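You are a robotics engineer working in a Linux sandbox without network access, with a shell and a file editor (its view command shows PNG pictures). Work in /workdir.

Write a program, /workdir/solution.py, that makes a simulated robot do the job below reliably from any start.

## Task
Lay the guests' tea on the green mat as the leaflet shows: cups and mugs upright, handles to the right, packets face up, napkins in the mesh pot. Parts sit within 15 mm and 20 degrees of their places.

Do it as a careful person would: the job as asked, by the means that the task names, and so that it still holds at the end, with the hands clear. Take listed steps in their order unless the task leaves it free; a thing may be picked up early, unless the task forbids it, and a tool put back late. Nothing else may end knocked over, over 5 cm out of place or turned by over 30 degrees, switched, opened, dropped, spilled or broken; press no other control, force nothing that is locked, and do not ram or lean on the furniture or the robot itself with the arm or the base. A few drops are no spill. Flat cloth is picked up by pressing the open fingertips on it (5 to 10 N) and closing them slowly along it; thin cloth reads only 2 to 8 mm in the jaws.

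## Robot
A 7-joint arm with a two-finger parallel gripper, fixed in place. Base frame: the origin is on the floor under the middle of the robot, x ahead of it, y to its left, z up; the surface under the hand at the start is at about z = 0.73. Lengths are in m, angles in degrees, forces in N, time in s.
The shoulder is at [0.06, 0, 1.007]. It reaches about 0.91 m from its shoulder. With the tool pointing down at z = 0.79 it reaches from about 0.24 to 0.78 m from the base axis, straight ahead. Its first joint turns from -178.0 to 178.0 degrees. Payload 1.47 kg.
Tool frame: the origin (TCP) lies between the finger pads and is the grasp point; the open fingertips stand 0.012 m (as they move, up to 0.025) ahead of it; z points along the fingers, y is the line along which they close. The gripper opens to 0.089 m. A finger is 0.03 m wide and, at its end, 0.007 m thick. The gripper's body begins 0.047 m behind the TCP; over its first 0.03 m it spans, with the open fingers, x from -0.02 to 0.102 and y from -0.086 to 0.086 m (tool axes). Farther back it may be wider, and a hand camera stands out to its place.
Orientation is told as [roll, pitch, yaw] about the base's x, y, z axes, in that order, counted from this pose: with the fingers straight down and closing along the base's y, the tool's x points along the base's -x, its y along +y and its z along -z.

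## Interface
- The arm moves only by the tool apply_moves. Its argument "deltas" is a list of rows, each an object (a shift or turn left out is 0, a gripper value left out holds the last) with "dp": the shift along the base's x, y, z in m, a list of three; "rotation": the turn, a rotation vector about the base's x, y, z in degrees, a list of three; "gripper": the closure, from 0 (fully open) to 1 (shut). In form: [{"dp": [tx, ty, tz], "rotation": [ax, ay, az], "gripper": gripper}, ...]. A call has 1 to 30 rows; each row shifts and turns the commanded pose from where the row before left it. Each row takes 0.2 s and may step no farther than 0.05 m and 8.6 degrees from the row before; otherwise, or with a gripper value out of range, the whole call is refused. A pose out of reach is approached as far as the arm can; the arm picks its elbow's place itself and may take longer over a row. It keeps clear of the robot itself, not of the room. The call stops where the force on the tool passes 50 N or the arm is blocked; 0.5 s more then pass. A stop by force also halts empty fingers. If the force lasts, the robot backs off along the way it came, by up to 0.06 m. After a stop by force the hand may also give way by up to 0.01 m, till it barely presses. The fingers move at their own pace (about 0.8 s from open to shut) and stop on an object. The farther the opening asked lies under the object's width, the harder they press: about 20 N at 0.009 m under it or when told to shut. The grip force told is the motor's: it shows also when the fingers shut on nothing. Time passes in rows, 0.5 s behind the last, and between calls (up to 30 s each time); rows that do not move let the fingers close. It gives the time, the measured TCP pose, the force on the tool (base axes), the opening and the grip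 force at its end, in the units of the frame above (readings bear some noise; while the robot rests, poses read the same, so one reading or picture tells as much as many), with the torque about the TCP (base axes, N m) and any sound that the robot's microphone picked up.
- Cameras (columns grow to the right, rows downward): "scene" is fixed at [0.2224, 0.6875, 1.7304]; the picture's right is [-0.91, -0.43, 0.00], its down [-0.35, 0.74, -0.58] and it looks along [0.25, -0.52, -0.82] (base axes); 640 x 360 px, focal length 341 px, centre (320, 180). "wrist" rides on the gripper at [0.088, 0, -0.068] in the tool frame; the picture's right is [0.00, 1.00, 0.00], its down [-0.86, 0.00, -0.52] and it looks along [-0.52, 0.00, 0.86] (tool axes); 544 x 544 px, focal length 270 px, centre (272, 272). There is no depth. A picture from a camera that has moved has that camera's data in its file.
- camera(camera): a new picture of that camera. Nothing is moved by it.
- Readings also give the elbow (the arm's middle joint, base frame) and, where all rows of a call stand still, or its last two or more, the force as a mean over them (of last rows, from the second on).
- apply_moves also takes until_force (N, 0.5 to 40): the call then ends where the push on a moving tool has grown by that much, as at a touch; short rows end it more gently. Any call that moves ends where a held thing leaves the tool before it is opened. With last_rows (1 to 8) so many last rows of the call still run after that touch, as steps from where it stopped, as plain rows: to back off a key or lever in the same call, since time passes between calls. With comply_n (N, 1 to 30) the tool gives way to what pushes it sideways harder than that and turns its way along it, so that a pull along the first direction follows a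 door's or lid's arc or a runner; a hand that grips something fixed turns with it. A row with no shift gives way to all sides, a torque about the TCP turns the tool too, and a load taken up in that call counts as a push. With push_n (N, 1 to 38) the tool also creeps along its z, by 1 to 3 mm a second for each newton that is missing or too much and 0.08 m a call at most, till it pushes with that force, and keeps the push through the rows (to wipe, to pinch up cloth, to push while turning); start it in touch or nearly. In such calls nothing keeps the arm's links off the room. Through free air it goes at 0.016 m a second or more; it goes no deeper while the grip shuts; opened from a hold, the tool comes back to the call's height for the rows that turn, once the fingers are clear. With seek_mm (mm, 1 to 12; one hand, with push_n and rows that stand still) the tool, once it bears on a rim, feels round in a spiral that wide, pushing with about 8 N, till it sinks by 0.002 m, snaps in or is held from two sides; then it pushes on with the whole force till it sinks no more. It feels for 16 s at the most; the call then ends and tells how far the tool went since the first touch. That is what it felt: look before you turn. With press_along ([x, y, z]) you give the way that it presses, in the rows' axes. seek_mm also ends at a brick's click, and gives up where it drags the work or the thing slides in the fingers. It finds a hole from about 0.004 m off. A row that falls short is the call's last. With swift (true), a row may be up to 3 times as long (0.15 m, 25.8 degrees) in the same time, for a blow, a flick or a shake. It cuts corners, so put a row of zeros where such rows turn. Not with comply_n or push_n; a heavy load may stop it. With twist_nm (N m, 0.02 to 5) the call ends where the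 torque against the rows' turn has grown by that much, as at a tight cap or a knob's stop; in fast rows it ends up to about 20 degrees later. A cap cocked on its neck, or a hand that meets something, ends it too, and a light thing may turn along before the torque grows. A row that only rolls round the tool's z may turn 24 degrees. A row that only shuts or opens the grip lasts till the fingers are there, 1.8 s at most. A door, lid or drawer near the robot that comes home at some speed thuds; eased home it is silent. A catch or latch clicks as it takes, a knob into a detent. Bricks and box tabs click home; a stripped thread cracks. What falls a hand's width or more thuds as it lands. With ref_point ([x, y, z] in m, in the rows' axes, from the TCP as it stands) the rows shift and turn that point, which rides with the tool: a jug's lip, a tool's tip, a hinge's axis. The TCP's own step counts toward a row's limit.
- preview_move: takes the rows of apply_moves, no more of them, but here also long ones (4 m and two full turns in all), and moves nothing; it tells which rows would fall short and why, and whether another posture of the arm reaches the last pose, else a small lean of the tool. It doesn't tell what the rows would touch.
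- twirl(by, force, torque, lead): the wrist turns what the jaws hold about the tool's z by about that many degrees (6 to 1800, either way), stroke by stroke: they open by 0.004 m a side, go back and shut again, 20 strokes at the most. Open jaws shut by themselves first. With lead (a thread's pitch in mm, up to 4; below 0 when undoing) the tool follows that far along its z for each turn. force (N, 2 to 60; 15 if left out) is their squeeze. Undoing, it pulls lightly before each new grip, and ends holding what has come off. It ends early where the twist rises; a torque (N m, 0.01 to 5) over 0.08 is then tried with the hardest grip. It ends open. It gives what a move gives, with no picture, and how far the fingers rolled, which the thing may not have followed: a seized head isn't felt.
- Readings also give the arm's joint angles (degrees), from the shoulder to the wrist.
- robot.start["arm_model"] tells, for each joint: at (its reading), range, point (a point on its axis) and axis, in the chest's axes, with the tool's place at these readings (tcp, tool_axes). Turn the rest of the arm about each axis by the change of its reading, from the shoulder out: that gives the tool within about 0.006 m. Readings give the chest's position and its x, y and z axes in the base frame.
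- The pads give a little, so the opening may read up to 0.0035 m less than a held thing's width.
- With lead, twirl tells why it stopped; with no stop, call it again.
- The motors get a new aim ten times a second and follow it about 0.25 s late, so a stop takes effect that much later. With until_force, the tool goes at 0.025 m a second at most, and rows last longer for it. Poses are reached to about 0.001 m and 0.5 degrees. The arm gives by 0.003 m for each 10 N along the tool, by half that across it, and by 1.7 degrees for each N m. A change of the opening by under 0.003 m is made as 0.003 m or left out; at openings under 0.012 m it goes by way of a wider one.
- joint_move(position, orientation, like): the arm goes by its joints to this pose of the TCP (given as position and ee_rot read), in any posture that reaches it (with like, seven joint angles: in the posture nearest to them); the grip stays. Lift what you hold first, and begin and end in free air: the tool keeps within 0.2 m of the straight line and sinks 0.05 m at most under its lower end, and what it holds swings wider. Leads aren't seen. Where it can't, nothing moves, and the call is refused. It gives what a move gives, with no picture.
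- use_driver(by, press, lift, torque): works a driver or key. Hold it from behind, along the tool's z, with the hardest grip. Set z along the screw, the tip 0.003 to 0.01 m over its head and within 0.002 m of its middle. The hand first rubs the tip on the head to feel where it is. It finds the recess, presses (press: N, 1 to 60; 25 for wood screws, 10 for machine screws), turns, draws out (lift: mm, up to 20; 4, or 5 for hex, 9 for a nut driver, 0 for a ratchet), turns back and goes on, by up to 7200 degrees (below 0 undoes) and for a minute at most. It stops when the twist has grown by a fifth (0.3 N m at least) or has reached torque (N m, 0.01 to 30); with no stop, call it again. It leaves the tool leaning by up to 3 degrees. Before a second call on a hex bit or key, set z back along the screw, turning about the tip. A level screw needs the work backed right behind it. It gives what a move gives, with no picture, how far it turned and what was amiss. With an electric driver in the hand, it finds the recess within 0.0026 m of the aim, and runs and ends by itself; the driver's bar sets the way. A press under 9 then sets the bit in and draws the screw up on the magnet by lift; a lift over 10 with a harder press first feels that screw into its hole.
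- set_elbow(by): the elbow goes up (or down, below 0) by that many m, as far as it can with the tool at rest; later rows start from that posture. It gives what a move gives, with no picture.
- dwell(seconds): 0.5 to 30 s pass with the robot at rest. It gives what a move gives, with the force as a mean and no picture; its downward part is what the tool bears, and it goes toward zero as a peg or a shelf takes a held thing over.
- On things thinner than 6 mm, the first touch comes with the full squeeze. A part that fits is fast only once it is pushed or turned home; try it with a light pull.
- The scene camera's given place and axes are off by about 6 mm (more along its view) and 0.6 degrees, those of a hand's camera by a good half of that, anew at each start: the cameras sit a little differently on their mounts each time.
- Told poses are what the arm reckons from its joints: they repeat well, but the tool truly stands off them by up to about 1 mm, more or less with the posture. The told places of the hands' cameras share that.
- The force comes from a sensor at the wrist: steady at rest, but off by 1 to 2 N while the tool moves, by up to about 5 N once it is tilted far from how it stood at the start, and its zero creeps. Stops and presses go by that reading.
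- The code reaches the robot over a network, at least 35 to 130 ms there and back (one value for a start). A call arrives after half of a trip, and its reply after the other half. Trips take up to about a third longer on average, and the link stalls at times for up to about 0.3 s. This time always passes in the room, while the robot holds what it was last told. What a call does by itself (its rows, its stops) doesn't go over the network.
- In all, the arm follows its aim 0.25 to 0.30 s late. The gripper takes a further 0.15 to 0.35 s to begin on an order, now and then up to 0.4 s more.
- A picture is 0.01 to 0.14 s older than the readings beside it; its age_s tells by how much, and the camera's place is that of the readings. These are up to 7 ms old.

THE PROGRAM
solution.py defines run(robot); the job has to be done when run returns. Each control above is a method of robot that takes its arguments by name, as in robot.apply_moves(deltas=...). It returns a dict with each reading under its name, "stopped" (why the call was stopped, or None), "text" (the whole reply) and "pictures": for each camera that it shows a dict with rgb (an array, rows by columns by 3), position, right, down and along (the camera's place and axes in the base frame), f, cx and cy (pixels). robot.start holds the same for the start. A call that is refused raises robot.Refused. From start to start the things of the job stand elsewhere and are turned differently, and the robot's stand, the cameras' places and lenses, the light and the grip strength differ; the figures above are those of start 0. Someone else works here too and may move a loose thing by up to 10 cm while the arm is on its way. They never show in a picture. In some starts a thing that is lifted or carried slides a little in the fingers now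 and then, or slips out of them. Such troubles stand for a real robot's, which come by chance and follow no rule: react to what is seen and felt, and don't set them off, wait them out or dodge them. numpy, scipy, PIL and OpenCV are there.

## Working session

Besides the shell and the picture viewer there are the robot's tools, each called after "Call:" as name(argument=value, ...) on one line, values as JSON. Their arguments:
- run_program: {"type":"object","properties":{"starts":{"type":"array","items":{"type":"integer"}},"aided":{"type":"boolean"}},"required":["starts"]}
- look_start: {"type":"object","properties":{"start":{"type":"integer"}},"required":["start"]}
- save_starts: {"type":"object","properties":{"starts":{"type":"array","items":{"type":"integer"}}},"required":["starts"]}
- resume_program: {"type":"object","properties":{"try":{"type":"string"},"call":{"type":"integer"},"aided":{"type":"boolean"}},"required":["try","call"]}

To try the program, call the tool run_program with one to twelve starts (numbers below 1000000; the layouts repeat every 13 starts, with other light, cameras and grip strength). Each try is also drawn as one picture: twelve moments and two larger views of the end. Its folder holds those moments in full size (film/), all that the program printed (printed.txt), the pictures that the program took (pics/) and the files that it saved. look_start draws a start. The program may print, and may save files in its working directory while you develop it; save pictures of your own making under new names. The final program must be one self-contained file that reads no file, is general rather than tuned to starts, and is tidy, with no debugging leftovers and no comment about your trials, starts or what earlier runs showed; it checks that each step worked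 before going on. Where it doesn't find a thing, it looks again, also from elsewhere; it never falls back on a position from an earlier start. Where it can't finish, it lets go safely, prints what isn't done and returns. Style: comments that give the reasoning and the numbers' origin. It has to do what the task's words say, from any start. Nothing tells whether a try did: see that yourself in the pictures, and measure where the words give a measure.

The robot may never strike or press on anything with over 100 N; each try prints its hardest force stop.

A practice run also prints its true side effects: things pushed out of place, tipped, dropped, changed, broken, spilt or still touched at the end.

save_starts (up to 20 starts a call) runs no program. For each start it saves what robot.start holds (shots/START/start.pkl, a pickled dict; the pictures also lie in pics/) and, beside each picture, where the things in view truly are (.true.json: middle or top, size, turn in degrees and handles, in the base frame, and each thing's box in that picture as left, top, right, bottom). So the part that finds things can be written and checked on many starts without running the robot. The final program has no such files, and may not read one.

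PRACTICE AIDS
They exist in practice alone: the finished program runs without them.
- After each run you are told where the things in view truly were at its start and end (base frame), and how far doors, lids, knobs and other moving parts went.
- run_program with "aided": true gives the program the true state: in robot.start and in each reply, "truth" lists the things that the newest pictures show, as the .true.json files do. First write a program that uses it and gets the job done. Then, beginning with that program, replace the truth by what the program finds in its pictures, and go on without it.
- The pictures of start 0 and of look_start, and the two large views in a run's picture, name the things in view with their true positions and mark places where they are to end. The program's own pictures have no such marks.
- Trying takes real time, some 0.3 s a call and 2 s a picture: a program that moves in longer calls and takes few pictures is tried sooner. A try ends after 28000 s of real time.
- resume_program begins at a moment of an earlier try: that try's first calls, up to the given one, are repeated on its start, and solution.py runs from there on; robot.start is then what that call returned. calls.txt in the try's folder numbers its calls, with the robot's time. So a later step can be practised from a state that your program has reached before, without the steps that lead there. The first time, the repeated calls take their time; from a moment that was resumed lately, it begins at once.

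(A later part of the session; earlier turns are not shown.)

```bash
cd /workdir && cat src/5_things.py
```

```text
# ---------------------------------------------------------------------------- the things

TILTS, FAR_TILTS = (0, -15, 15, -30, 30), (-45, -30, -15, 15, 30, 45, 55)


class Grips:
    """Ways to take a thing: (tool pose in its frame, cost).

    width is what the jaws read on it. They come in wider by play, and let go wider by slack.
    The hand comes from above, or along the fingers if slanted. With feel, the fingertips first
    touch the surface. A lifted thing hangs lower by droop. A third item in an option is how the
    thing turns as the jaws close.
    """

    def __init__(self, options, width, play, slack=0.006, slanted=False, feel=False, droop=0.0):
        self.hands, self.costs, *self.turns = (np.array(column) for column in zip(*options))
        self.width, self.opening, self.release = width, min(width + play, OPEN), width + slack
        self.slanted, self.feel, self.droop = slanted, feel, droop

    def backed(self, hands, distance):
        """The hand poses drawn back by a distance."""
        return hands @ shift(z=-distance) if self.slanted else shift(z=distance) @ hands

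    def holds(self, width):
        return abs(width - self.width) < min(0.007, 0.65 * self.width)


class Shape:
    """A thing as it rests one way up, in a frame on the surface under its middle.

    The spare grips only serve to get it to a better spot, and so do presses, with which it is
    drawn along. It looks the same after a turn by period. Where it has to be tipped, tipping
    holds the grips for that, the quarter turn as a change of frame, and the shape that it then
    has; rolling holds the like for a turn about its own axis. A find counts if its score is over
    trust; right ones reach about 0.9.
    """

    def __init__(self, name, solids, round_marks, marks, grips, spare_grips=None, presses=None, period=360, trust=0.62):
        self.name, self.solids, self.round_marks, self.marks = name, solids, round_marks, marks
        self.grips, self.spare_grips, self.presses = grips, spare_grips, presses
        self.period, self.trust, self.tipping, self.rolling = period, trust, None, None
        self.balls = np.vstack([skin(solid) for solid in solids])
        self.height = self.balls[:, 2].max()


def skin(solid):
    """Balls of no size round a solid's foot, waist and top."""
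    rim = circle(solid.half[0], 0, 14) if len(solid.half) == 2 else np.vstack(
        [rectangle(*solid.half[:2]), polygon(rectangle(*solid.half[:2]), 0.02)[0]])
    points = apply(solid.pose, np.vstack([rim + level * solid.half[-1] * Z for level in (-1, 0, 1)]))
    return np.column_stack([points, np.zeros(len(points))])


def block(half_x, half_y, height, x=0.0, z=0.0):
    return Solid(shift(x, 0, z + height / 2), half_x, half_y, height / 2)


def drum(radius, height):
    return Solid(shift(z=height / 2), radius, height / 2)


def spots(xs, ys, z):
    return np.array(list(itertools.product(xs, ys, [z])))


def fingertips_at(x, z, yaw, tilt, width):
    """The hand whose fingertips (30 mm wide) are over x, with their lower corner at z."""
    middle = x, 0, z + 0.015 * abs(np.sin(np.radians(tilt)))
    return hand_at(middle, yaw, tilt) @ shift(z=-finger_reach(width))


def across(xs, tilts, z, width, corner=0.0):
    """Grips across a long thing; those near its middle and upright are the safest.

    Leaning fingertips bite a thin thing with their lower corner, which is that far from their middle.
    """
    return [(shift(x) @ turn(Z, yaw) @ fingertips_at(corner * np.sign(tilt), z, 0, tilt, width),
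             abs(x) / 0.06 + abs(tilt) / 30) for x in xs for yaw in (0, 180) for tilt in tilts]


def askew(xs, skews, tilts, z, width, corner=0.0):
    """Grips for a long thing that is hard to get at: leaning far, or askew, so that it turns in the jaws."""
    turns = [(x, skew, shift(x) @ turn(Z, skew) @ shift(-x)) for x in xs for skew in skews]
    return [(turned @ hand, cost + abs(skew) / 30, turned) for x, skew, turned in turns
            for hand, cost in across((x,), tilts, z, width, corner)]


def over_end(leans):
    """The yaws and tilts of a hand that leans toward +x, over the end of a thing that is to come up."""
    return [(yaw, side * lean) for lean in leans for yaw, side in ((0, -1), (180, 1))]


def pressing(x, z):
    """Poses in which the shut fingers' lowest point is at (x, 0, z), to draw a flat thing along."""
    options = []
    for yaw, tilt, spin in itertools.product(range(0, 360, 8), (20, 32, 40, 48), (0, -35, 35, -70, 70)):
        hand = hand_at((0, 0, 0), yaw, tilt) @ turn(Z, spin)
        balls = carried(hand[None], finger_balls(0))[0]
        bottoms = balls[:, :3] - balls[:, 3:] * Z
        lowest = bottoms[bottoms[:, 2] < bottoms[:, 2].min() + 0.0005].mean(axis=0)
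        options.append((shift(x, 0, z) @ shift(*-lowest) @ hand, tilt / 60 + abs(spin) / 150))
    return Grips(options, 0, 0)


def packet(name, paper, picture):
    """118 x 58 x 22 mm, with x toward the top of its print, where a dark bowl is shown."""
    angles = np.linspace(np.pi / 2, 3 * np.pi / 2, 7)
    bowl = np.column_stack([0.0258 + 0.019 * np.cos(angles), 0.016 * np.sin(angles) - 0.0033, np.full(7, 0.02)])
    return Shape(name + " packet", [block(0.059, 0.029, 0.013), block(0.048, 0.021, 0.022)],
                 [patch(circle(0.017, 0.02, 12), paper)],
                 [patch(spots((0.013, 0.020), (-0.009, -0.003, 0.003), 0.02), picture),
                  edge(polygon(bowl, 0.006), -0.5 * LIGHT),
                  patch(spots((-0.052, -0.035, 0.0, 0.047, 0.054), (-0.02, -0.004, 0.012), 0.016), paper),
                  edge(polygon(rectangle(0.0585, 0.0285, 0.012), 0.012), 0.3 * LIGHT, 0.0025)],
                 Grips(across((0, -0.015, 0.015, -0.038, 0.038), TILTS, 0.003, 0.058), 0.0575, 0.011, 0.005),
                 Grips(askew((0, -0.02, 0.02), (0, -15, 15, -28, 28), FAR_TILTS, 0.003, 0.058), 0.0575, 0.031))


def bowl_outline(inset, count):
    return circle(1, 0, count) * (0.0155 - inset, 0.0112 - inset, 0) + (0.039, 0, 0.005)


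def rim_light(shot, pose):
    """How much lighter the edge of a spoon's bowl is than 3 mm farther in.

    From close by that is over 0 for its hollow and under -0.1 for its back.
    """
    _, pose = polish(SPOON[0], [shot], pose)
    rings = np.array([bowl_outline(inset, 24) for inset in np.arange(-2, 14) * 0.0005])
    light, _, yellow = np.moveaxis(shot.sample(apply(pose, rings)), -1, 0)
    # Going inward in steps of 0.5 mm, the edge is where the brass begins.
    profiles = np.take_along_axis(light, (yellow[:10] > 0.55).argmax(axis=0) + np.arange(7)[:, None], axis=0)
    return np.median(np.nan_to_num(profiles[:3].max(axis=0) - profiles[-1]))


def spoon():
    """108 mm long, with x toward the bowl; the handle is 6 to 9 mm wide. Face up, and face down."""
    handle = spots(np.linspace(-0.05, 0.018, 9), (0,), 0.004)
    ends = np.array([(-0.054, 0, 0.004), (0.0545, 0, 0.005)])
    middle = np.tile(0.004 * Z, (8, 1))
    grips = across((0.004, -0.008, -0.02, -0.032, -0.042), TILTS, 0.0, 0.008, 0.009)
    # A corner of the fingertips is too small to turn it far.
    spare_grips = (askew((0.01, -0.012, -0.034), (-15, 15, -30, 30, -45, 45), (0, -15, 15), 0.0, 0.008, 0.009)
                 + askew((0.01, -0.012, -0.034), (0, -15, 15), (-30, 30, -45, 45), 0.0, 0.008, 0.009))
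    face_up, face_down = (
        Shape("spoon", [block(0.039, 0.0045, 0.006, x=-0.015), block(0.016, 0.011, 0.007, x=0.039)],
              [patch(middle[:1], BRASS), contrast([middle], [circle(0.011, 0.004, 8)], 0.25 * YELLOW)],
              [patch(handle, BRASS), patch(spots((0.032, 0.039, 0.046), (-0.006, 0, 0.006), 0.004), BRASS),
               ridge((handle, np.tile(X, (9, 1))), 0.35 * YELLOW, 0.006),
               edge(polygon(bowl_outline(0, 12), 0.006), 0.3 * YELLOW),
               edge((ends, np.array([-Y, Y])), 0.25 * YELLOW, 0.003)],
              Grips(grips, 0.0075, 0.014, 0.007, feel=True),
              Grips(spare_grips, 0.0075, 0.04, feel=True),
              pressing(0.039, 0.002)) for _ in range(2))
    # Stood on its bowl 20 degrees past upright, it comes down on its other side when it is let go.
    raising = [(fingertips_at(-0.033, 0, 0, tilt, 0.008), abs(tilt - 52) / 30) for tilt in (52, 45, 58)]
    face_down.tipping = (Grips(raising, 0.0075, 0.014, 0.004, feel=True),
                         shift(0.054) @ turn(Z, 180) @ turn(Y, 110) @ shift(-0.054, 0, -0.003), face_up)
    return face_up, face_down


def saucer():
    """Too wide for the jaws, so it is pinched at its rim with the hand leaning 45 degrees outward."""
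    pinches = [(turn(Z, yaw) @ hand_at((0.0455, 0, 0.0125), 90 * side, 0, 45 * side)
                @ shift(z=-finger_reach(0.005)), 0) for yaw in range(0, 360, 15) for side in (-1, 1)]
    return Shape("saucer", [drum(0.053, 0.019)],
                 [patch(circle(0.041, 0.014, 12), WHITE), ridge(ring(0.049, 0.017), -0.12 * YELLOW, 0.004),
                  edge(ring(0.047, 0.016), 0.35 * LIGHT)], [],
                 Grips(pinches, 0.005, 0.011, 0.011, slanted=True, droop=0.012), period=15)


def pot():
    """Black mesh with a silver rim, gripped just under that rim, where it is stiff."""
    grips = [(hand_at((0, 0, 0.073), yaw, tilt), abs(tilt) / 30)
             for yaw in range(0, 360, 15) for tilt in (0, -15, 15, 30, 45)]
    upright = Shape("pot", [drum(0.036, 0.088)],
                    [patch(circle(0.0348, 0.087, 12), WHITE), ridge(ring(0.0348, 0.087), 0.5 * LIGHT, 0.004),
                     patch(np.vstack([circle(0.02, 0.04, 6), circle(0.02, 0.01, 6)]), BLACK)], [],
                    Grips(grips, 0.0705, 0.0185, 0.014), period=15)

    # Fallen on its side it has its rim toward +x. The TCP stays 8 mm short of its axis.
    def gripping(x, options):
        hands = [hand_at((x, 0, 0.036), yaw, tilt) @ shift(z=-0.008) for yaw, tilt in options]
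        return Grips([(hand, abs(tilt) / 60) for hand, (_, tilt) in zip(hands, options)], 0.0705, 0.0185, 0.014)

    laid = shift(z=0.036) @ turn(Y, 90) @ shift(z=-0.044)
    flanks, rim = spots(np.linspace(-0.04, 0.035, 8), (-0.0355, 0.0355), 0.036), arch(0.0355, 0.043, 0.036)
    fallen = Shape("pot", [drum(0.036, 0.088).moved(laid)], [patch(circle(0.024, 0.062, 12), MESH)],
                   [ridge(rim, 0.3 * LIGHT, 0.004), patch(rim[0], SHADED_WHITE),
                    patch(np.vstack([arch(0.035, x, 0.036)[0] for x in (-0.04, -0.02, 0.02)]), MESH),
                    edge((flanks, -np.sign(flanks[:, 1:2]) * X), -0.25 * LIGHT, 0.003),
                    border(arch(0.035, -0.044, 0.036), 0.003)],
                   gripping(0.02, list(itertools.product((0, 180), (0, -20, 20)))), trust=0.82)
    fallen.tipping = gripping(0.027, over_end((35, 45, 55, 25))), inverse(laid), upright
    return [upright, fallen]


def napkins():
    """A bundle of 116 x 52 x 18 mm with a 21 mm green band: standing, and lying along x."""
    # A saucer seen behind the empty pot's rim can score 0.89 as their top; the true top scores 1.
    standing = Shape("napkins", [block(0.009, 0.026, 0.116)], [patch(circle(0.004, 0.116, 4), WHITE)],
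                     [patch(spots((-0.004, 0.004), (-0.02, -0.01, 0, 0.01, 0.02), 0.116), WHITE),
                      edge(polygon(rectangle(0.009, 0.026, 0.116), 0.008), 0.3 * LIGHT)],
                     Grips(across((0,), (0, -20, 20), 0.092, 0.052), 0.051, 0.024), period=180, trust=0.92)
    band = spots((-0.0103, 0.0103), np.linspace(-0.02, 0.02, 5), 0.018)
    lying = Shape("napkins", [block(0.058, 0.026, 0.018)],
                  [patch(circle(0.005, 0.018, 4), GREEN), patch(circle(0.022, 0.018, 12), WHITE)],
                  [edge((band, np.sign(band[:, :1]) * Y), -0.5 * LIGHT),
                   patch(spots((-0.05, -0.025, 0.025, 0.05), (-0.019, 0, 0.019), 0.018), WHITE),
                   edge(polygon(rectangle(0.058, 0.026, 0.018), 0.012), 0.4 * LIGHT)],
                  Grips(across((0, -0.02, 0.02), TILTS, 0.002, 0.052), 0.051, 0.02),
                  Grips(askew((0, -0.025, 0.025), (0, -18, 18, -35, 35), FAR_TILTS, 0.002, 0.052), 0.051, 0.038),
                  pressing(0, 0.018), period=180)
    # The hand leans over the end that comes up, so near it that the fingers stay above the pot's rim.
    leaning = [(fingertips_at(0.040, 0.0015, yaw, tilt, 0.052), abs(abs(tilt) - 45) / 30)
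               for yaw, tilt in over_end((25, 35, 45, 55))]
    lying.tipping = Grips(leaning, 0.051, 0.02, 0.008), shift(z=0.058) @ turn(Y, -90) @ shift(z=-0.009), standing
    return [standing, lying]


def vessel(name, height, foot, belly, waist, handle):
    """A cup or mug: upright, upside down, and fallen on its side.

    Its wall has a radius of 29 mm and foot is that of its base. The rest are depths under the rim:
    belly where the wall begins to narrow, waist where it is gripped, and handle that part's
    centre line as (radius, depth).
    """
    radius, width, band = 0.029, 0.057, 0.14 * height
    handle = np.array([(out, 0, depth) for out, depth in handle])
    body = drum(radius, height)
    loop = Solid(shift(*(handle.min(axis=0) + handle.max(axis=0)) / 2), 0.013, 0.004, np.ptp(handle[:, 2]) / 2 + 0.004)

    def shape(frame, solids, round_marks, marks, grips):
        # White on white is easily imagined, so these shapes have to fit more closely than the others.
        return Shape(name, [solid.moved(frame) for solid in solids], round_marks, marks, grips, trust=0.84)

    def handle_marks(points):
        # Its width of 8 mm tells it from the lines that are printed on the mat.
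        points = points + 0.002 * Z
        return [ridge((points, np.tile(X, (len(points), 1))), 0.1 * LIGHT, 0.007, (-0.0018, 0.0018)),
                patch(np.vstack([points - 0.002 * Y, points + 0.002 * Y]), WHITE)]

    def round_grip(x, z, yaw, tilt):
        # With the TCP 13 mm short of the middle, the rim and the handle clear the gripper's body.
        return hand_at((x, 0, z), yaw, tilt) @ shift(z=-0.013)

    def from_above(z):
        return Grips([(round_grip(0, z, yaw + off, tilt), abs(off) / 50 + abs(tilt) / 30)
                      for yaw in (0, 180) for off in (0, -20, 20, -40, 40) for tilt in (0, -15, 15)],
                     width, 0.018, 0.009)

    def tipping(x, z):
        # From 30 degrees one way to 60 the other, neither the camera nor the wrist meets the table.
        return Grips([(round_grip(x, z, 0, -30), 0)], width, 0.018, 0.007)

    half = len(handle) // 2
    base = [patch(circle(0.012, height, 6), WHITE), edge(ring(foot, height), 0.08 * LIGHT - 0.025 * YELLOW),
            even(circle(foot - 0.004, height, 16), circle(foot / 2 - 0.002, height, 16)), border(ring(radius, belly))]
    upturned = shape(np.eye(4), [body, loop], base, handle_marks(handle[half:]), from_above(waist))

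    righted = shift(z=height) @ turn(X, 180)
    rim = [patch(circle(0.027, height, 12), WHITE), ridge(ring(0.027, height), 0.15 * LIGHT, 0.004),
           patch(circle(0.018, height, 8), SHADED_WHITE)]
    upright = shape(righted, [body, loop], rim, handle_marks(apply(righted, handle[:half])), from_above(height - waist))

    # Between its two quarter turns it lies with the handle up, and is not let out of the jaws.
    laid = shift(z=radius) @ turn(Y, -90) @ shift(z=-waist)
    lying = shape(laid, [body, loop], [], [], None)
    upturned.tipping = tipping(0, waist), laid, lying
    lying.tipping = tipping(0, radius), righted @ inverse(laid), upright

    # Left to itself it mostly rolls till the handle meets the table, so it is gripped 6 mm higher.
    # The frame is under the blue band, which is easy to find.
    def arc(across, depth):
        return arch(across, band - depth, radius)

    def level(x, span, options):
        return Grips([(round_grip(x, radius + 0.001, yaw, tilt), 0) for yaw, tilt in options], span, 0.018)

    rolled = shift(band - waist) @ laid
    flanks = spots(band - np.linspace(0.002, belly - 0.002, 8), (-radius, radius), radius)
    side = [patch(arc(radius, band)[0], BAND_BLUE), ridge(arc(radius, band), -0.3 * YELLOW, 0.0065),
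            patch(np.vstack([arc(0.024, depth)[0] for depth in (waist, height - 0.008)]), SHADED_WHITE),
            border((flanks, np.tile(X, (16, 1)))), border(arc(foot, height))]
    fallen = shape(rolled, [body, loop.moved(turn(Z, 118)), loop.moved(turn(Z, -118))],
                   [trace(circle(0.01, 0.057, 12), BAND_BLUE), trace(circle(0.012, 0.057, 6), WHITE)], side,
                   level(band - height / 2, height, ((90, 0), (-90, 0))))
    fallen.spare_grips = level(band - waist, width, ((0, 0), (180, 0)))
    fallen.tipping = tipping(band - waist, radius + 0.006), righted @ inverse(rolled), upright
    # A handle that stays 35 to 100 degrees from the top is in a finger's way, but the two ends are free.
    fallen.rolling = (level(band - height / 2, height, ((90, -30), (-90, 30))),
                      shift(z=radius) @ turn(X, 60) @ shift(z=-radius))
    return [upright, upturned, fallen]


# Each thing's shapes, the one that it is to end in first. Sizes are measured in close pictures.
PACKETS = {
    "orange": [packet("orange", ((-0.9, 0.13, 0.21), (0.2, 0.27, 0.40)), ((-1.8, -0.9, -0.16), (-0.7, -0.25, 0.05)))],
    "purple": [packet("purple", ((-0.8, -0.02, -0.16), (0.3, 0.08, -0.06)), ((-1.6, 0.1, -0.8), (-0.4, 0.45, -0.25)))],
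    "blue": [packet("blue", ((-0.8, -0.22, -0.08), (0.2, -0.08, 0.01)), ((-1.9, -0.45, -0.55), (-0.8, -0.1, -0.2)))]}
(*SPOON, FACE_DOWN), SAUCER, POT, NAPKINS = spoon(), [saucer()], pot(), napkins()
MUG = vessel("mug", 0.072, 0.0285, 0.071, 0.036,
             [(0.034, 0.010), (0.040, 0.010), (0.046, 0.012), (0.052, 0.018), (0.054, 0.026),
              (0.052, 0.038), (0.047, 0.047), (0.041, 0.052), (0.035, 0.055)])
CUP = vessel("cup", 0.055, 0.018, 0.030, 0.024,
             [(0.034, 0.008), (0.039, 0.008), (0.044, 0.010), (0.048, 0.014), (0.049, 0.019),
              (0.048, 0.026), (0.044, 0.032), (0.039, 0.036), (0.034, 0.039)])
NESTED = {CUP[0], SAUCER[0]}, {NAPKINS[0], POT[0]}


def leaflet():
    """A board of 420 x 305 mm that leans back by 30 degrees, in a frame under its front edge."""
    board = shift(z=0.006) @ turn(Y, -60)
    front = apply(board, spots((0,), np.linspace(-0.2, 0.2, 21), 0))
    sides = [(apply(board, spots(np.linspace(0.005, 0.1, 10), (0.21 * side,), 0)), np.tile(-side * X, (10, 1)))
             for side in (-1, 1)]
    solids = [Solid(board @ shift(0.15, 0, -0.003), 0.1525, 0.21, 0.004), block(0.0965, 0.21, 0.008, x=0.0965),
              Solid(shift(0.193) @ turn(Y, -99) @ shift(0.134), 0.134, 0.21, 0.004)]
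    round_edge = circle(0.008, 0.006, 8)
    paper_on_wood = Mark([round_edge, round_edge * (-1, -1, 1)],
                         lambda colours: likeness(colours[:, 0], WHITE) * likeness(colours[:, 1], WOOD))
    return Shape("leaflet", solids, [paper_on_wood],
                 [edge((front, np.tile(-Y, (21, 1))), 0.4 * LIGHT, 0.003)]
                 + [edge(side, 0.25 * LIGHT, 0.003) for side in sides], None, trust=0.5)


def printed_mat():
    """The mat's border line; its long and its short sides each tell of a shift across them."""
    points, tangents = polygon(rectangle(*MAT_BORDER), 0.015)
    sides = [ridge((points[which], tangents[which]), 0.2 * LIGHT, 0.003) for which in (tangents.T[:2] != 0)]
    return Shape("mat", [block(*MAT_HALF, 0.001, z=-MAT_THICKNESS)], [], sides, None)


LEAFLET, MAT = leaflet(), printed_mat()


# The task allows 15 mm and 20 degrees; our own measure may be off by 3 mm and 4 degrees.
GOOD, PASSABLE = (0.006, 8), (0.012, 16)


class Part:
    """One thing of the job, with its place, and the part that it is to stand on or in."""

    def __init__(self, shapes, place, base=None):
        self.shapes, self.place, self.base = shapes, place, base
        self.name, self.shape, self.pose = shapes[0].name, None, None
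        self.lost = True            # it has to be searched for
        self.tried = []             # grips that failed, in its frame
        self.parked = []            # poses from which it had to be put somewhere else

    def solids(self):
        return [solid.moved(self.pose) for solid in self.shape.solids]

    def target(self):
        """Its place; in a saucer or the pot that is the middle of these, 5 mm up."""
        if self.base is None or not self.base.laid():
            return self.place
        return shift(*(self.base.pose[:3, 3] + 0.005 * Z - self.place[:3, 3])) @ self.place

    def last_move(self):
        """The grips and the targets that bring it to its place, or None if it has to be turned over first."""
        final = self.shapes[0]
        targets = np.array([self.target() @ turn(Z, yaw) for yaw in range(0, 360, final.period)])
        if self.shape is final:
            return final.grips, targets
        grips, quarter, _ = self.shape.tipping
        return (grips, targets @ quarter) if self.shapes is NAPKINS else None

    def within(self, distance, angle):
        if self.lost or self.shape is not self.shapes[0]:
            return False
        scale = 360 / self.shape.period
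        turned = abs(wrap(scale * (bearing(self.pose[:, 0]) - bearing(self.place[:, 0])))) / scale
        return (turned < angle and apart(self.pose, self.target()) < distance
                and apart(self.pose, self.place) < PASSABLE[0])

    def laid(self):
        return self.within(*PASSABLE) and (self.base is None or self.base.laid())


def setting(mat):
    """The parts in the order of the leaflet's steps."""
    def at(place, yaw=0):
        return mat @ shift(*place) @ turn(Z, yaw)

    # Of two alike, the place farther from where they wait comes first, so none is carried over its twin.
    saucers = [Part(SAUCER, at(place)) for place in SAUCER_PLACES]
    pot = Part(POT, at(POT_PLACE))
    return ([Part(PACKETS[colour], at(place)) for colour, place in FIELDS.items()]
            + [Part(MUG, at(place, -90)) for place in MUG_PLACES[::-1]] + saucers
            + [Part(CUP, saucer.place @ turn(Z, -90), saucer) for saucer in saucers[::-1]]
            + [Part(SPOON, at(place)) for place in SPOON_PLACES[::-1]] + [pot, Part(NAPKINS, pot.place, pot)])
```

```bash
cd /workdir && cat src/6_room.py src/7_planning.py
```

```text
# ---------------------------------------------------------------------------- the room

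class Room:
    """What is known of the table: the mat, the parts, fixed obstacles and where it is bare."""

    STEP = 0.003

    def __init__(self, mat):
        self.mat, self.parts = mat, setting(mat)
        self.table = mat[2, 3] - MAT_THICKNESS
        # The robot's own foot and column.
        self.fixtures = [Solid(shift(0.06, 0, 0.9), 0.085, 0.2), Solid(shift(0.03, 0, 0.4), 0.15, 0.15, 0.35)]
        self.axes = mat[:3, :2]
        self.cells = grid(mat @ shift(0.1, 0.1, -MAT_THICKNESS), 0.5, 0.8, self.STEP)
        self.on_mat = self.off_mat(self.cells) < 0.008
        self.votes = np.zeros(self.on_mat.shape)
        self._measure()

    def off_mat(self, points):
        """How far points lie outside the mat's edge, below zero inside."""
        return (np.abs(apply(inverse(self.mat), points)[..., :2]) - MAT_HALF).max(axis=-1)

    def move_mat(self, mat):
        """Takes note that the mat has been shifted, with all that lies on it."""
        change = mat @ inverse(self.mat)
        for part in self.parts:
            part.place = change @ part.place
            if part.pose is not None and self.off_mat(part.pose[:3, 3]) < 0:
                part.pose = change @ part.pose
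        self.mat = mat
        self.on_mat = self.off_mat(self.cells) < 0.008
        self._measure()

    def surface(self, points):
        return self.table + MAT_THICKNESS * (self.off_mat(points) < 0)

    def solids(self, but=None):
        known = [part for part in self.parts if part.pose is not None and part is not but]
        return self.fixtures + [solid for part in known for solid in part.solids()]

    def found(self):
        return [part for part in self.parts if not part.lost]

    def in_the_way(self, part):
        """A part, not laid yet, that lies on the part's place or too near it for the fingers, or None."""
        final, target = part.shapes[0], part.target()
        for other in self.found():
            if other is part or other.laid() or part.laid():
                continue
            gaps = [solid.distance(apply(target, final.balls[:, :3])).min() for solid in other.solids()]
            gaps += [solid.moved(target).distance(apply(other.pose, other.shape.balls[:, :3])).min()
                     for solid in final.solids]
            if min(gaps) < 0.018:
                return other
        return None

    def movable(self, part):
        """The other parts that can be taken away without harm to it or to one that they bear."""
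        bearers = [other.base for other in self.parts if other is part or other.laid()]
        return [other for other in self.found() if other is not part and other not in bearers]

    def clashes(self, part, shape, pose):
        """The other parts that are known to be where this one would be."""
        def covers(shape, pose, other):
            # A spoon that lies raised is seen up to 15 mm off, differently from each side.
            inside = min(solid.moved(pose).distance(other[:3, 3] + 0.005 * Z) for solid in shape.solids) < 0.003
            return inside or apart(pose, other) < 0.018

        others = [other for other in self.found() if other is not part and {shape, other.shape} not in NESTED]
        return [other for other in others if covers(shape, pose, other.pose) or covers(other.shape, other.pose, pose)]

    def hidden(self, eye, points, solids):
        return np.any([solid.hides(eye, points) for solid in solids], axis=0)

    def note(self, shot):
        """Marks the table bare or not, wherever the picture shows it from steeply above."""
        colours, eye = shot.sample(self.cells), shot.pose[:3, 3]
        seen = np.isfinite(colours[..., 0]) & (unit(eye - self.cells)[..., 2] > 0.72)
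        covered = np.zeros_like(seen)
        covered[seen] = self.hidden(eye, self.cells[seen], self.solids())
        covered = ndimage.binary_dilation(covered, iterations=3)
        seen[seen] = ~self.hidden(eye, self.cells[seen], self.fixtures)
        wood = likeness(ndimage.median_filter(np.nan_to_num(colours), (3, 3, 1)), WOOD) > 0.5
        # Glare can hide wood in one picture, so a vote against it counts less.
        votes = np.where(self.on_mat | wood, 1.0, -0.6) * (seen & ~covered)
        # Under a part, the table is guessed to be as it is next to it.
        votes += 0.5 * ndimage.gaussian_filter(votes, 6) * (seen & covered)
        self.votes = np.clip(self.votes + votes, -1.5, 1.5)
        self._measure()

    def _measure(self):
        # Specks of under 15 mm are glare or shade. Brown patches of under 100 cm2 may lie beyond the table.
        bare = ndimage.binary_closing(self.on_mat | (self.votes > 0), np.ones((5, 5)))
        regions, _ = ndimage.label(ndimage.binary_opening(bare, np.ones((7, 7))))
        top = (regions > 0) & (np.bincount(regions.ravel())[regions] * self.STEP ** 2 > 0.01)
        hull = cv2.convexHull(np.argwhere(top)[:, ::-1].astype(np.int32))
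        self.top = cv2.fillConvexPoly(np.zeros(top.shape, np.uint8), hull, 1) > 0
        self.inland = self.STEP * ndimage.distance_transform_edt(self.top)
        bare &= self.top
        self.free = self.STEP * ndimage.distance_transform_edt(bare)
        clutter = self.top & ~bare
        self.uncluttered = self.STEP * (ndimage.distance_transform_edt(~clutter)
                                        - ndimage.distance_transform_edt(clutter))

    def lookup(self, field, points):
        index = (points - self.cells[0, 0]) @ self.axes / self.STEP
        return ndimage.map_coordinates(field, np.moveaxis(index, -1, 0), order=1, mode="nearest")

    def add_wall(self):
        """The wall stands on the table's far edge: the nearest line behind the mat with no table beyond."""
        points = self.cells[self.top]
        lines = [self.mat @ turn(Z, yaw) for yaw in range(-30, 31)]
        depths = [apply(inverse(line), points)[:, 0].max() for line in lines]
        best = np.argmin(depths / np.cos(np.radians(range(-30, 31))))
        self.fixtures.append(Solid(lines[best] @ shift(depths[best] + 0.1), 0.1, 1.5, 1.5))

    def gap(self, balls, but=None, most=0.05):
        """The least distance from each row of balls to the solids, as far as it is under most."""
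        centres, radii = balls[..., :3], balls[..., 3]
        middles = centres.mean(axis=1)
        spans = (norm(centres - middles[:, None]) + radii).max(axis=1)
        gaps = np.full(len(balls), most)
        for solid in self.solids(but):
            near = solid.distance(middles) - spans < gaps
            if near.any():
                gaps[near] = np.minimum(gaps[near], (solid.distance(centres[near]) - radii[near]).min(axis=1))
        return gaps

    def headroom(self, balls):
        """The same for the table top, and for what else lies on it, taken as 18 mm high like the tray."""
        centres, radii = balls[..., :3], balls[..., 3]
        over = centres[..., 2] - self.surface(centres) - radii
        beside = self.lookup(self.uncluttered, centres) - radii
        return over.min(axis=1), np.maximum(over - 0.018, beside).min(axis=1)

# ---------------------------------------------------------------------------- planning

HOVER = 0.08                        # from here the hand camera sees a thing between the fingertips
SIGHT = 16                          # at this tilt the clear middle of its picture looks straight down


def viewing(point, yaw, slope, distance):
    """The hand pose that shows a point from a distance, along a line that leans by slope."""
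    eye = point - distance * hand_at((0, 0, 0), yaw, slope)[:3, 2]
    return hand_at(eye, yaw, slope + SIGHT) @ shift(*-CAMERA_PLACE)


class Planner:
    """Chooses views, grips and routes that the arm can reach without touching anything."""

    def __init__(self, arm, room):
        self.arm, self.room, self.kinematics = arm, room, arm.kinematics

    def strain(self, hands, width, but=None, grips=None):
        """A cost for each hand pose, infinite where it is out of reach or something is in the way.

        With grips, the way in is checked too.
        """
        joints, hit = self.kinematics.solve(hands)
        if grips:
            hovering, near = self.kinematics.refine(grips.backed(hands, HOVER), joints, 8)
            hit &= near & (hovering[:, 3] > 27) & (hovering[:, 5] > 16)
        costs = np.full(len(hands), np.inf)
        if not hit.any():
            return costs
        hands, joints = hands[hit], joints[hit]
        fingers = carried(hands, np.vstack([finger_balls(width), knuckle_balls(width)]))
        bulk = np.hstack([carried(hands, BODY_BALLS), self.kinematics.wrist_balls(joints)])
        floor, clutter = self.room.headroom(bulk)
        tight, wide = np.full(len(hands), np.inf), floor
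        backs = [grips.backed(hands, distance) for distance in (0.025, 0.05, HOVER)] if grips else []
        # The hand comes straight down at the end of its way, and the leaflet leans over the table beside it.
        backs += [shift(z=rise) @ (backs or [hands])[-1] for rise in (0.025, 0.05, 0.075, 0.1)]
        for back in [hands] + backs:
            back = np.pad((back - hands)[:, None, :3, 3], ((0, 0), (0, 0), (0, 1)))
            tight = np.minimum(tight, self.room.gap(fingers + back, but))
            wide = np.minimum(wide, self.room.gap(bulk + back, but))
        # The map of clutter is rough, so it only counts against a pose and does not rule it out.
        cost = (1.5 * ramp(tight, 0.008, 0) + 1.5 * ramp(wide, 0.03, 0.004) + 2 * ramp(clutter, 0.006, -0.006)
                + 2 * ramp(self.room.headroom(fingers)[1], 0.001, -0.008)
                + 0.5 * ramp(np.abs(joints[:, 6]), 90, 170) + 0.5 * ramp(np.abs(joints[:, 4]), 45, 115)
                + ramp(joints[:, 3], 45, 27) + ramp(joints[:, 3], 160, 175) + ramp(joints[:, 5], 28, 20))
        costs[hit] = np.where((tight > 0) & (wide > 0.004), cost, np.inf)
        return costs

    def views(self, point, distance, but=None, avoid=()):
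        """Hand poses that show the point from about that far, best first; avoid lists used camera places."""
        options = np.array(list(itertools.product(range(-180, 180, 20), (0, -12, 12, 25, 40), (0, 0.06, 0.13))))
        hands = np.array([viewing(point, yaw_of(self.arm.aim) + spin, slope, distance + extra)
                          for spin, slope, extra in options])
        costs = np.abs(options) @ (1 / 200, 1 / 25, 1 / 0.08) + self.strain(hands, OPEN)
        eyes = apply(hands, [CAMERA_PLACE])[:, 0]
        for used in avoid:
            costs += 3 * ramp(norm(eyes - used), 0.12, 0.04)
        # The sight line is checked from the point's side, for a ring round it.
        for spot in point + circle(0.04, 0, 6):
            costs += 0.6 * self.room.hidden(spot, eyes, self.room.solids(but))
        return [hands[index] for index in cheapest(costs, 8)]

    def picks(self, part, grips):
        """The cost of each grip on the part as it lies; those like one that failed cost more."""
        costs = grips.costs + self.strain(part.pose @ grips.hands, grips.opening, part, grips)
        for turns in grips.turns:
            swept = apply(part.pose @ turns, part.shape.balls[:, :3])
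            room = np.minimum(self.room.lookup(self.room.uncluttered, swept).min(axis=1),
                              self.room.gap(carried(part.pose @ turns, part.shape.balls), part))
            costs += 3 * ramp(room, 0.003, -0.006)
        for failed in part.tried:
            costs += [1.5 * ramp(unlikeness(hand, failed), 0.03, 0) for hand in grips.hands]
        return costs

    def transfer(self, part, grips, targets, extra=0.0):
        """The best grip (a tool pose in the part's frame) and target (that frame at the end), or None."""
        picks = self.picks(part, grips)
        best = cheapest(picks, max(8, 600 // len(targets)))
        if not best:
            return None
        places = (targets[:, None] @ grips.hands[best]).reshape(-1, 4, 4)
        costs = self.strain(places, grips.release, part, grips).reshape(len(targets), -1)
        spin = np.abs(wrap(yaw_of(places).reshape(costs.shape) - yaw_of(part.pose @ grips.hands[best])))
        costs += picks[best] + np.reshape(extra, (-1, 1)) + spin / 400
        for _ in range(8):
            index = costs.argmin()
            if np.isinf(costs.flat[index]):
                break
            hand, target = grips.hands[best[index % len(best)]], targets[index // len(best)]
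            pick = part.pose @ hand
            start = pick, self.kinematics.solve(pick[None])[0][0]
            if self.route(target @ hand, (part, grips, hand), start) is not None:
                return hand, target
            costs[:, index % len(best)] += 0.5
            costs[index // len(best)] += 0.5
            costs.flat[index] = np.inf
        return None

    def pull(self, part):
        """A hand pose (in its frame) that presses on the part and the way to draw it nearer, or None."""
        room, presses = self.room, part.shape.presses
        hands = part.pose @ presses.hands
        costs = self.picks(part, presses)
        spot = part.pose[:3, 3]
        # It may not be drawn over anything, nor over the mat's edge.
        space = self.space(room.solids(part))
        inward = bearing(self.kinematics.shoulder - spot)
        plans = []
        for off, length in itertools.product(range(-75, 76, 15), (0.04, 0.07, 0.1, 0.14)):
            way = length * turn(Z, inward + off)[:3, 0]
            steps = np.linspace(0, 1, 6)[1:, None] * way
            margins = room.lookup(space, apply(part.pose, part.shape.balls[:, :3]) + steps[:, None]).min(axis=1)
            sides = room.off_mat(spot + steps) < 0
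            if margins[-1] > 0.01 and margins.min() > 0.002 and sides.all() == sides.any():
                gain = norm((spot - self.kinematics.shoulder)[:2]) - norm((spot + way - self.kinematics.shoulder)[:2])
                plans.append((ramp(margins[-1], 0.05, 0.01) - gain / 0.04, steps))
        best = cheapest(costs, 40)
        options = []
        for cost, steps in plans if best else []:
            along = np.array([shift(*step) @ hands[index] for index in best for step in steps])
            totals = cost + costs[best] + self.strain(along, 0, part, presses).reshape(len(best), -1).max(axis=1)
            options += [(totals[index], presses.hands[best[index]], steps[-1]) for index in cheapest(totals, 1)]
        return min(options, key=lambda option: option[0])[1:] if options else None

    def space(self, solids):
        """For each cell of the table, how far it is to the solids, to clutter or to the edge."""
        return np.min([self.room.free] + [solid.distance(self.room.cells + 0.012 * Z) for solid in solids], axis=0)

    def free_poses(self, part, outline, yaws, for_long, shun=()):
        """Level poses for a part with room round its outline and far from shun, and their costs.

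        For a long stay it keeps off the places that are filled before its turn comes.
        """
        room = self.room
        solids = room.solids(part)
        if for_long:
            solids += [solid.moved(other.place) for other in room.parts[:room.parts.index(part) + 1]
                       for solid in other.shapes[0].solids]
        space = self.space(solids)
        points = room.cells[::8, ::8][space[::8, ::8] > 0.025]
        points[:, 2] = room.surface(points)
        yaws = bearing(room.mat[:, 0]) + np.array(yaws)
        poses = upright_poses(np.repeat(points, len(yaws), axis=0), np.tile(yaws, len(points)))
        outlines = apply(poses, outline)
        margins, off_mat = room.lookup(space, outlines).min(axis=1), room.off_mat(outlines)
        level = (off_mat.min(axis=1) > 0) | (off_mat.max(axis=1) < 0.005)
        # The arm is at its most nimble 0.36 to 0.58 m from its axis.
        out = norm((poses[:, :3, 3] - self.kinematics.shoulder)[:, :2])
        costs = (norm(poses[:, :3, 3] - part.pose[:3, 3]) / 0.6 + 2 * ramp(margins, 0.045, 0.01)
                 + 0.5 * ramp(out, 0.36, 0.24) + 6 * ramp(out, 0.58, 0.9)
                 + sum(4 * ramp(norm((poses - pose)[:, :2, 3]), 0.35, 0.05) for pose in shun))
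        best = cheapest(np.where(level & (margins > 0.01) & (out < 0.7), costs, np.inf), 600)
        return poses[best], costs[best]

    def prospects(self, part, poses):
        """For each of the poses, the cost of taking the part from there with a grip that suits its place."""
        if not part.last_move() or not len(poses):
            return 0.0
        grips, targets = part.last_move()
        places = (targets[:2, None] @ grips.hands).reshape(-1, 4, 4)
        fits = grips.costs + self.strain(places, grips.release, part, grips).reshape(-1, len(grips.hands)).min(axis=0)
        costs = [fits[index] - fits.min() + self.strain(poses @ grips.hands[index], grips.opening, part, grips)
                 for index in cheapest(fits, 5)]
        return np.min(costs + [np.full(len(poses), 4.0)], axis=0)

    def stations(self, part):
        """Free poses where the part can be tipped, with their costs."""
        grips, quarter, tipped = part.shape.tipping
        outline = circle(0.06 if tipped in SPOON else 0.048, 0, 12)
        poses, costs = self.free_poses(part, outline, range(0, 360, 30), False)
        # If a cup got away, it could roll 6 cm before its handle stopped it.
        costs += 2 * ramp(self.room.lookup(self.room.inland, poses[:, :3, 3]), 0.12, 0.07)
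        leaning = grips.hands[0], quarter @ grips.hands[0]
        for hand in (*leaning, *blend(*leaning)[3::4]):
            costs = costs + self.strain(poses @ hand, grips.opening, part, grips) / 2
            best = cheapest(costs, len(costs))
            poses, costs = poses[best], costs[best]
        return poses[:30], costs[:30]

    def route(self, goal, held=None, start=None):
        """Poses that lead to the goal, or with a load to right above it. None if there is no way.

        held is (part, grips, hand pose in its frame); start is (pose, joints), or else the arm's own.
        """
        ahead = start is not None
        start = start or (self.arm.aim, self.kinematics.unwound(self.arm.joints))
        end = goal, self.kinematics.solve(goal[None])[0][0]
        plans = [([start, end], False, 2.0)]
        if held:
            # A load should stay level, and be tipped only over the free spot where it is to land.
            plans.insert(0, ([start, end], True, 1.3))
            level = turn(Z, yaw_of(goal) - yaw_of(start[0])) @ start[0]
            level[:3, 3] = goal[:3, 3]
            joints, hit = self.kinematics.solve(level[None])
            if hit[0] and angle_between(level, goal) > 45:
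                plans.insert(0, ([start, (level, joints[0]), end], True, 1.0))
        best, least = None, np.inf
        for stops, level, weight in plans:
            legs = [self.arc(*stops[k:k + 2], level) for k in range(len(stops) - 1)]
            line, guess = (np.concatenate([[first], *column]) for first, column in zip(start, zip(*legs)))
            cost, path = Course(self, held, line, guess, ahead).best()
            if weight * cost < least:
                best, least = path, weight * cost
                if ahead:
                    break
        return best

    def arc(self, start, end, level):
        """The poses and joints on the way that turns the joints evenly.

        With level, the lean and the distance from the shoulder change evenly instead.
        """
        change = end[1] - start[1]
        # The hand turns the way round that keeps the last joint within its range.
        spin = change[0] - change[6]
        spin += wrap(yaw_of(end[0]) - yaw_of(start[0]) - spin)
        poses = blend(start[0], end[0], spin, int(np.abs(change).sum() / 12) + 1)
        parts = np.arange(1, len(poses) + 1)[:, None] / len(poses)
        joints = start[1] + parts * change
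        if level:
            centre = self.kinematics.shoulder[:2]
            radii = np.linspace(norm(start[0][:2, 3] - centre), norm(end[0][:2, 3] - centre), len(poses) + 1)
            poses[:, :2, 3] = centre + radii[1:, None] * unit(poses[:, :2, 3] - centre)
        else:
            heights = poses[:-1, 2, 3].copy()
            poses[:-1] = self.kinematics.forward(joints)[0][:-1]
            poses[:-1, 2, 3] = heights
        return poses, joints


class Course:
    """The best way along a line of hand poses, which may be left sideways and upward.

    A load is kept low and over the table, so that it comes to no harm if it slips.
    """

    SPARE = 0.02
    SIDEWAYS = np.linspace(-0.21, 0.21, 29)
    RISES = 0, 0.008, 0.018, 0.03, 0.045, 0.06, 0.08, 0.105, 0.135, 0.17, 0.21, 0.26, 0.32

    def __init__(self, planner, held, line, joints, ahead):
        self.room, self.kinematics, self.line, self.joints = planner.room, planner.kinematics, line, joints
        # A plan made ahead keeps a reserve, so that it still passes when the time comes.
        self.reserve = int(ahead)
        self.part, width = (held[0], held[1].width) if held else (None, planner.arm.width)
        self.fingers = np.vstack([finger_balls(width), knuckle_balls(width)])
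        if held:
            self.load = carried(inverse(held[2])[None], self.part.shape.balls)[0]
            # It must not drag even if it slides down till the pads just hold its top.
            hold = apply(line[0], self.load[:, :3])[:, 2].max() - apply(line[0], self.fingers[:, :3])[:, 2].min()
            self.sag = np.clip(hold + 0.006 - self.SPARE, held[1].droop, 0.025)

    def groups(self, poses):
        """The balls of the fingers, of the gripper's body and, last, of the load."""
        groups = [carried(poses, self.fingers), carried(poses, BODY_BALLS)]
        return groups + [carried(shift(z=-self.sag) @ poses, self.load)] if self.part else groups

    def risks(self, poses):
        """The cost of a metre's way at each pose, with the load's height counted apart."""
        groups = self.groups(poses)
        spare = np.min([(self.room.gap(balls, self.part, self.SPARE), *self.room.headroom(balls)) for balls in groups],
                       axis=(0, 1))
        risks = np.where(spare > 0.003 + 0.003 * self.reserve, 25 * ramp(spare, self.SPARE - 0.001, 0.003) ** 2, np.inf)
        if not self.part:
            return risks, 1.0
        drop = groups[-1][..., 2].min(axis=1) + self.sag - self.room.table
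        inland = self.room.lookup(self.room.inland, groups[-1][..., :3].mean(axis=1))
        return risks, 1 + (drop / 0.04) ** 2 + 15 * ramp(inland, 0.10, 0.03)

    def followed(self, poses, guess, margin):
        """The joints for the poses, which of them the arm can take with a margin (degrees), and the wrist's room."""
        joints, hit = self.kinematics.refine(poses, guess, 8)
        # The elbow and the wrist stay bent, as far as they are at the start.
        least = np.minimum(np.add((25, 13), margin + 2 * self.reserve), self.joints[0, [3, 5]] - 2)
        hit &= (joints[:, [3, 5]] > least).all(axis=1)
        return joints, hit, self.room.gap(self.kinematics.wrist_balls(joints), self.part, 0.03)

    def lattice(self):
        """For each pose of the line and each step sideways: the pose at its best height, the joints and the cost."""
        chord = (self.line[-1] - self.line[0])[:3, 3] * (1, 1, 0)
        outward = (self.line[0, :3, 3] - self.kinematics.shoulder) * (1, 1, 0)
        side = unit(np.cross(chord, Z) if norm(chord) > 0.03 else outward)
        lows = self.line.copy()
        floor = self.room.mat[2, 3] + self.SPARE
        lift = floor - np.hstack([balls[..., 2] - balls[..., 3] for balls in self.groups(lows)]).min(axis=1)
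        lows[:, 2, 3] += lift if self.part else np.maximum(lift, 0)
        lows = (np.array([shift(*step * side) for step in self.SIDEWAYS]) @ lows[:, None]).reshape(-1, 4, 4)
        poses, joints = lows.copy(), np.repeat(self.joints, len(self.SIDEWAYS), axis=0)
        costs, open_ones = np.full(len(lows), np.inf), np.arange(len(lows))
        for rise in self.RISES:
            raised = shift(z=rise) @ lows[open_ones]
            risks, plain = self.risks(raised)
            plain = plain + rise / 0.1 + np.zeros(len(raised))
            totals, tracks = risks + plain, joints[open_ones]
            better = totals < costs[open_ones]
            if better.any():
                tracks[better], hit, room = self.followed(raised[better], tracks[better], 1)
                # The wrist needs more room than the hand, since the arm picks its elbow's place itself.
                totals[better] += np.where(hit & (room > 0.002), 25 * ramp(room, 0.03, 0.004) ** 2
                                           + 4 * ramp(tracks[better, 5], 26, 14), np.inf)
                better = totals < costs[open_ones]
                chosen = open_ones[better]
                poses[chosen], joints[chosen], costs[chosen] = raised[better], tracks[better], totals[better]
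            open_ones = open_ones[costs[open_ones] > plain + 0.5]
            if not len(open_ones):
                break
        return poses, joints, costs

    def best(self):
        """The cost and the poses of the best way that passes a closer check, or (inf, None)."""
        poses, joints, costs = self.lattice()
        index = np.arange(len(poses)).reshape(len(self.line), -1)
        links = [(index[:-1], index[1:]), (index[:, :-1], index[:, 1:]),
                 (index[:-1, :-1], index[1:, 1:]), (index[:-1, 1:], index[1:, :-1])]
        here, there = (np.concatenate([link[end].ravel() for link in links]) for end in (0, 1))
        # A step that only turns the hand takes as long as one of 15 mm.
        lengths = np.maximum(norm((poses[here] - poses[there])[:, :3, 3]), 0.015)
        lengths[np.abs(joints[here] - joints[there]).max(axis=1) > 24 - 4 * self.reserve] = np.inf
        first, last = index[[0, -1], len(self.SIDEWAYS) // 2]
        for _ in range(4):
            graph = sparse.csr_matrix((lengths * (costs[here] + costs[there]), (here, there)), (len(poses),) * 2)
            totals, onward = sparse.csgraph.dijkstra(graph, False, last, return_predecessors=True)
            if np.isinf(totals[first]):
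                break
            nodes = [first]
            while nodes[-1] != last:
                nodes.append(onward[nodes[-1]])
            path, faults = self.walk(poses[nodes], joints[nodes])
            if not faults.any():
                return totals[first], path
            costs[np.array(nodes)[faults]] += 50
        return np.inf, None

    def walk(self, poses, joints):
        """The rows from the line's start through the poses to its end, and the poses near which they do not pass."""
        # It rises before it comes to what is in the way, and sinks only behind it.
        poses[:, 2, 3] = ndimage.maximum_filter1d(poses[:, 2, 3], 3) if self.part else np.maximum(
            poses[:, 2, 3], ndimage.maximum_filter1d(poses[:, 2, 3] - 0.015, 3))
        stops, guesses = [self.line[0], *poses, self.line[-1]], [self.joints[0], *joints, self.joints[-1]]
        legs = [blend(*stops[k:k + 2], step=0.03) for k in range(len(stops) - 1)]
        guess = np.vstack([np.linspace(*guesses[k:k + 2], len(leg) + 1)[1:] for k, leg in enumerate(legs)])
        path, leg_of = np.vstack(legs), np.repeat(np.arange(len(legs)), [len(leg) for leg in legs])
        _, passes, room = self.followed(path, guess, 0)
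        passes &= room > min(0.012, room[0] - 0.004, room[-1] - 0.004)
        # Straight up from the start and down to the end there is no less room than at these.
        across = (leg_of > 0) & (leg_of < len(legs) - 1)
        passes[across] &= np.isfinite(self.risks(path[across])[0])
        faults = np.isin(np.arange(len(poses)), np.r_[leg_of[~passes], leg_of[~passes] - 1])
        return path[leg_of < len(legs) - 1] if self.part else path, faults
```

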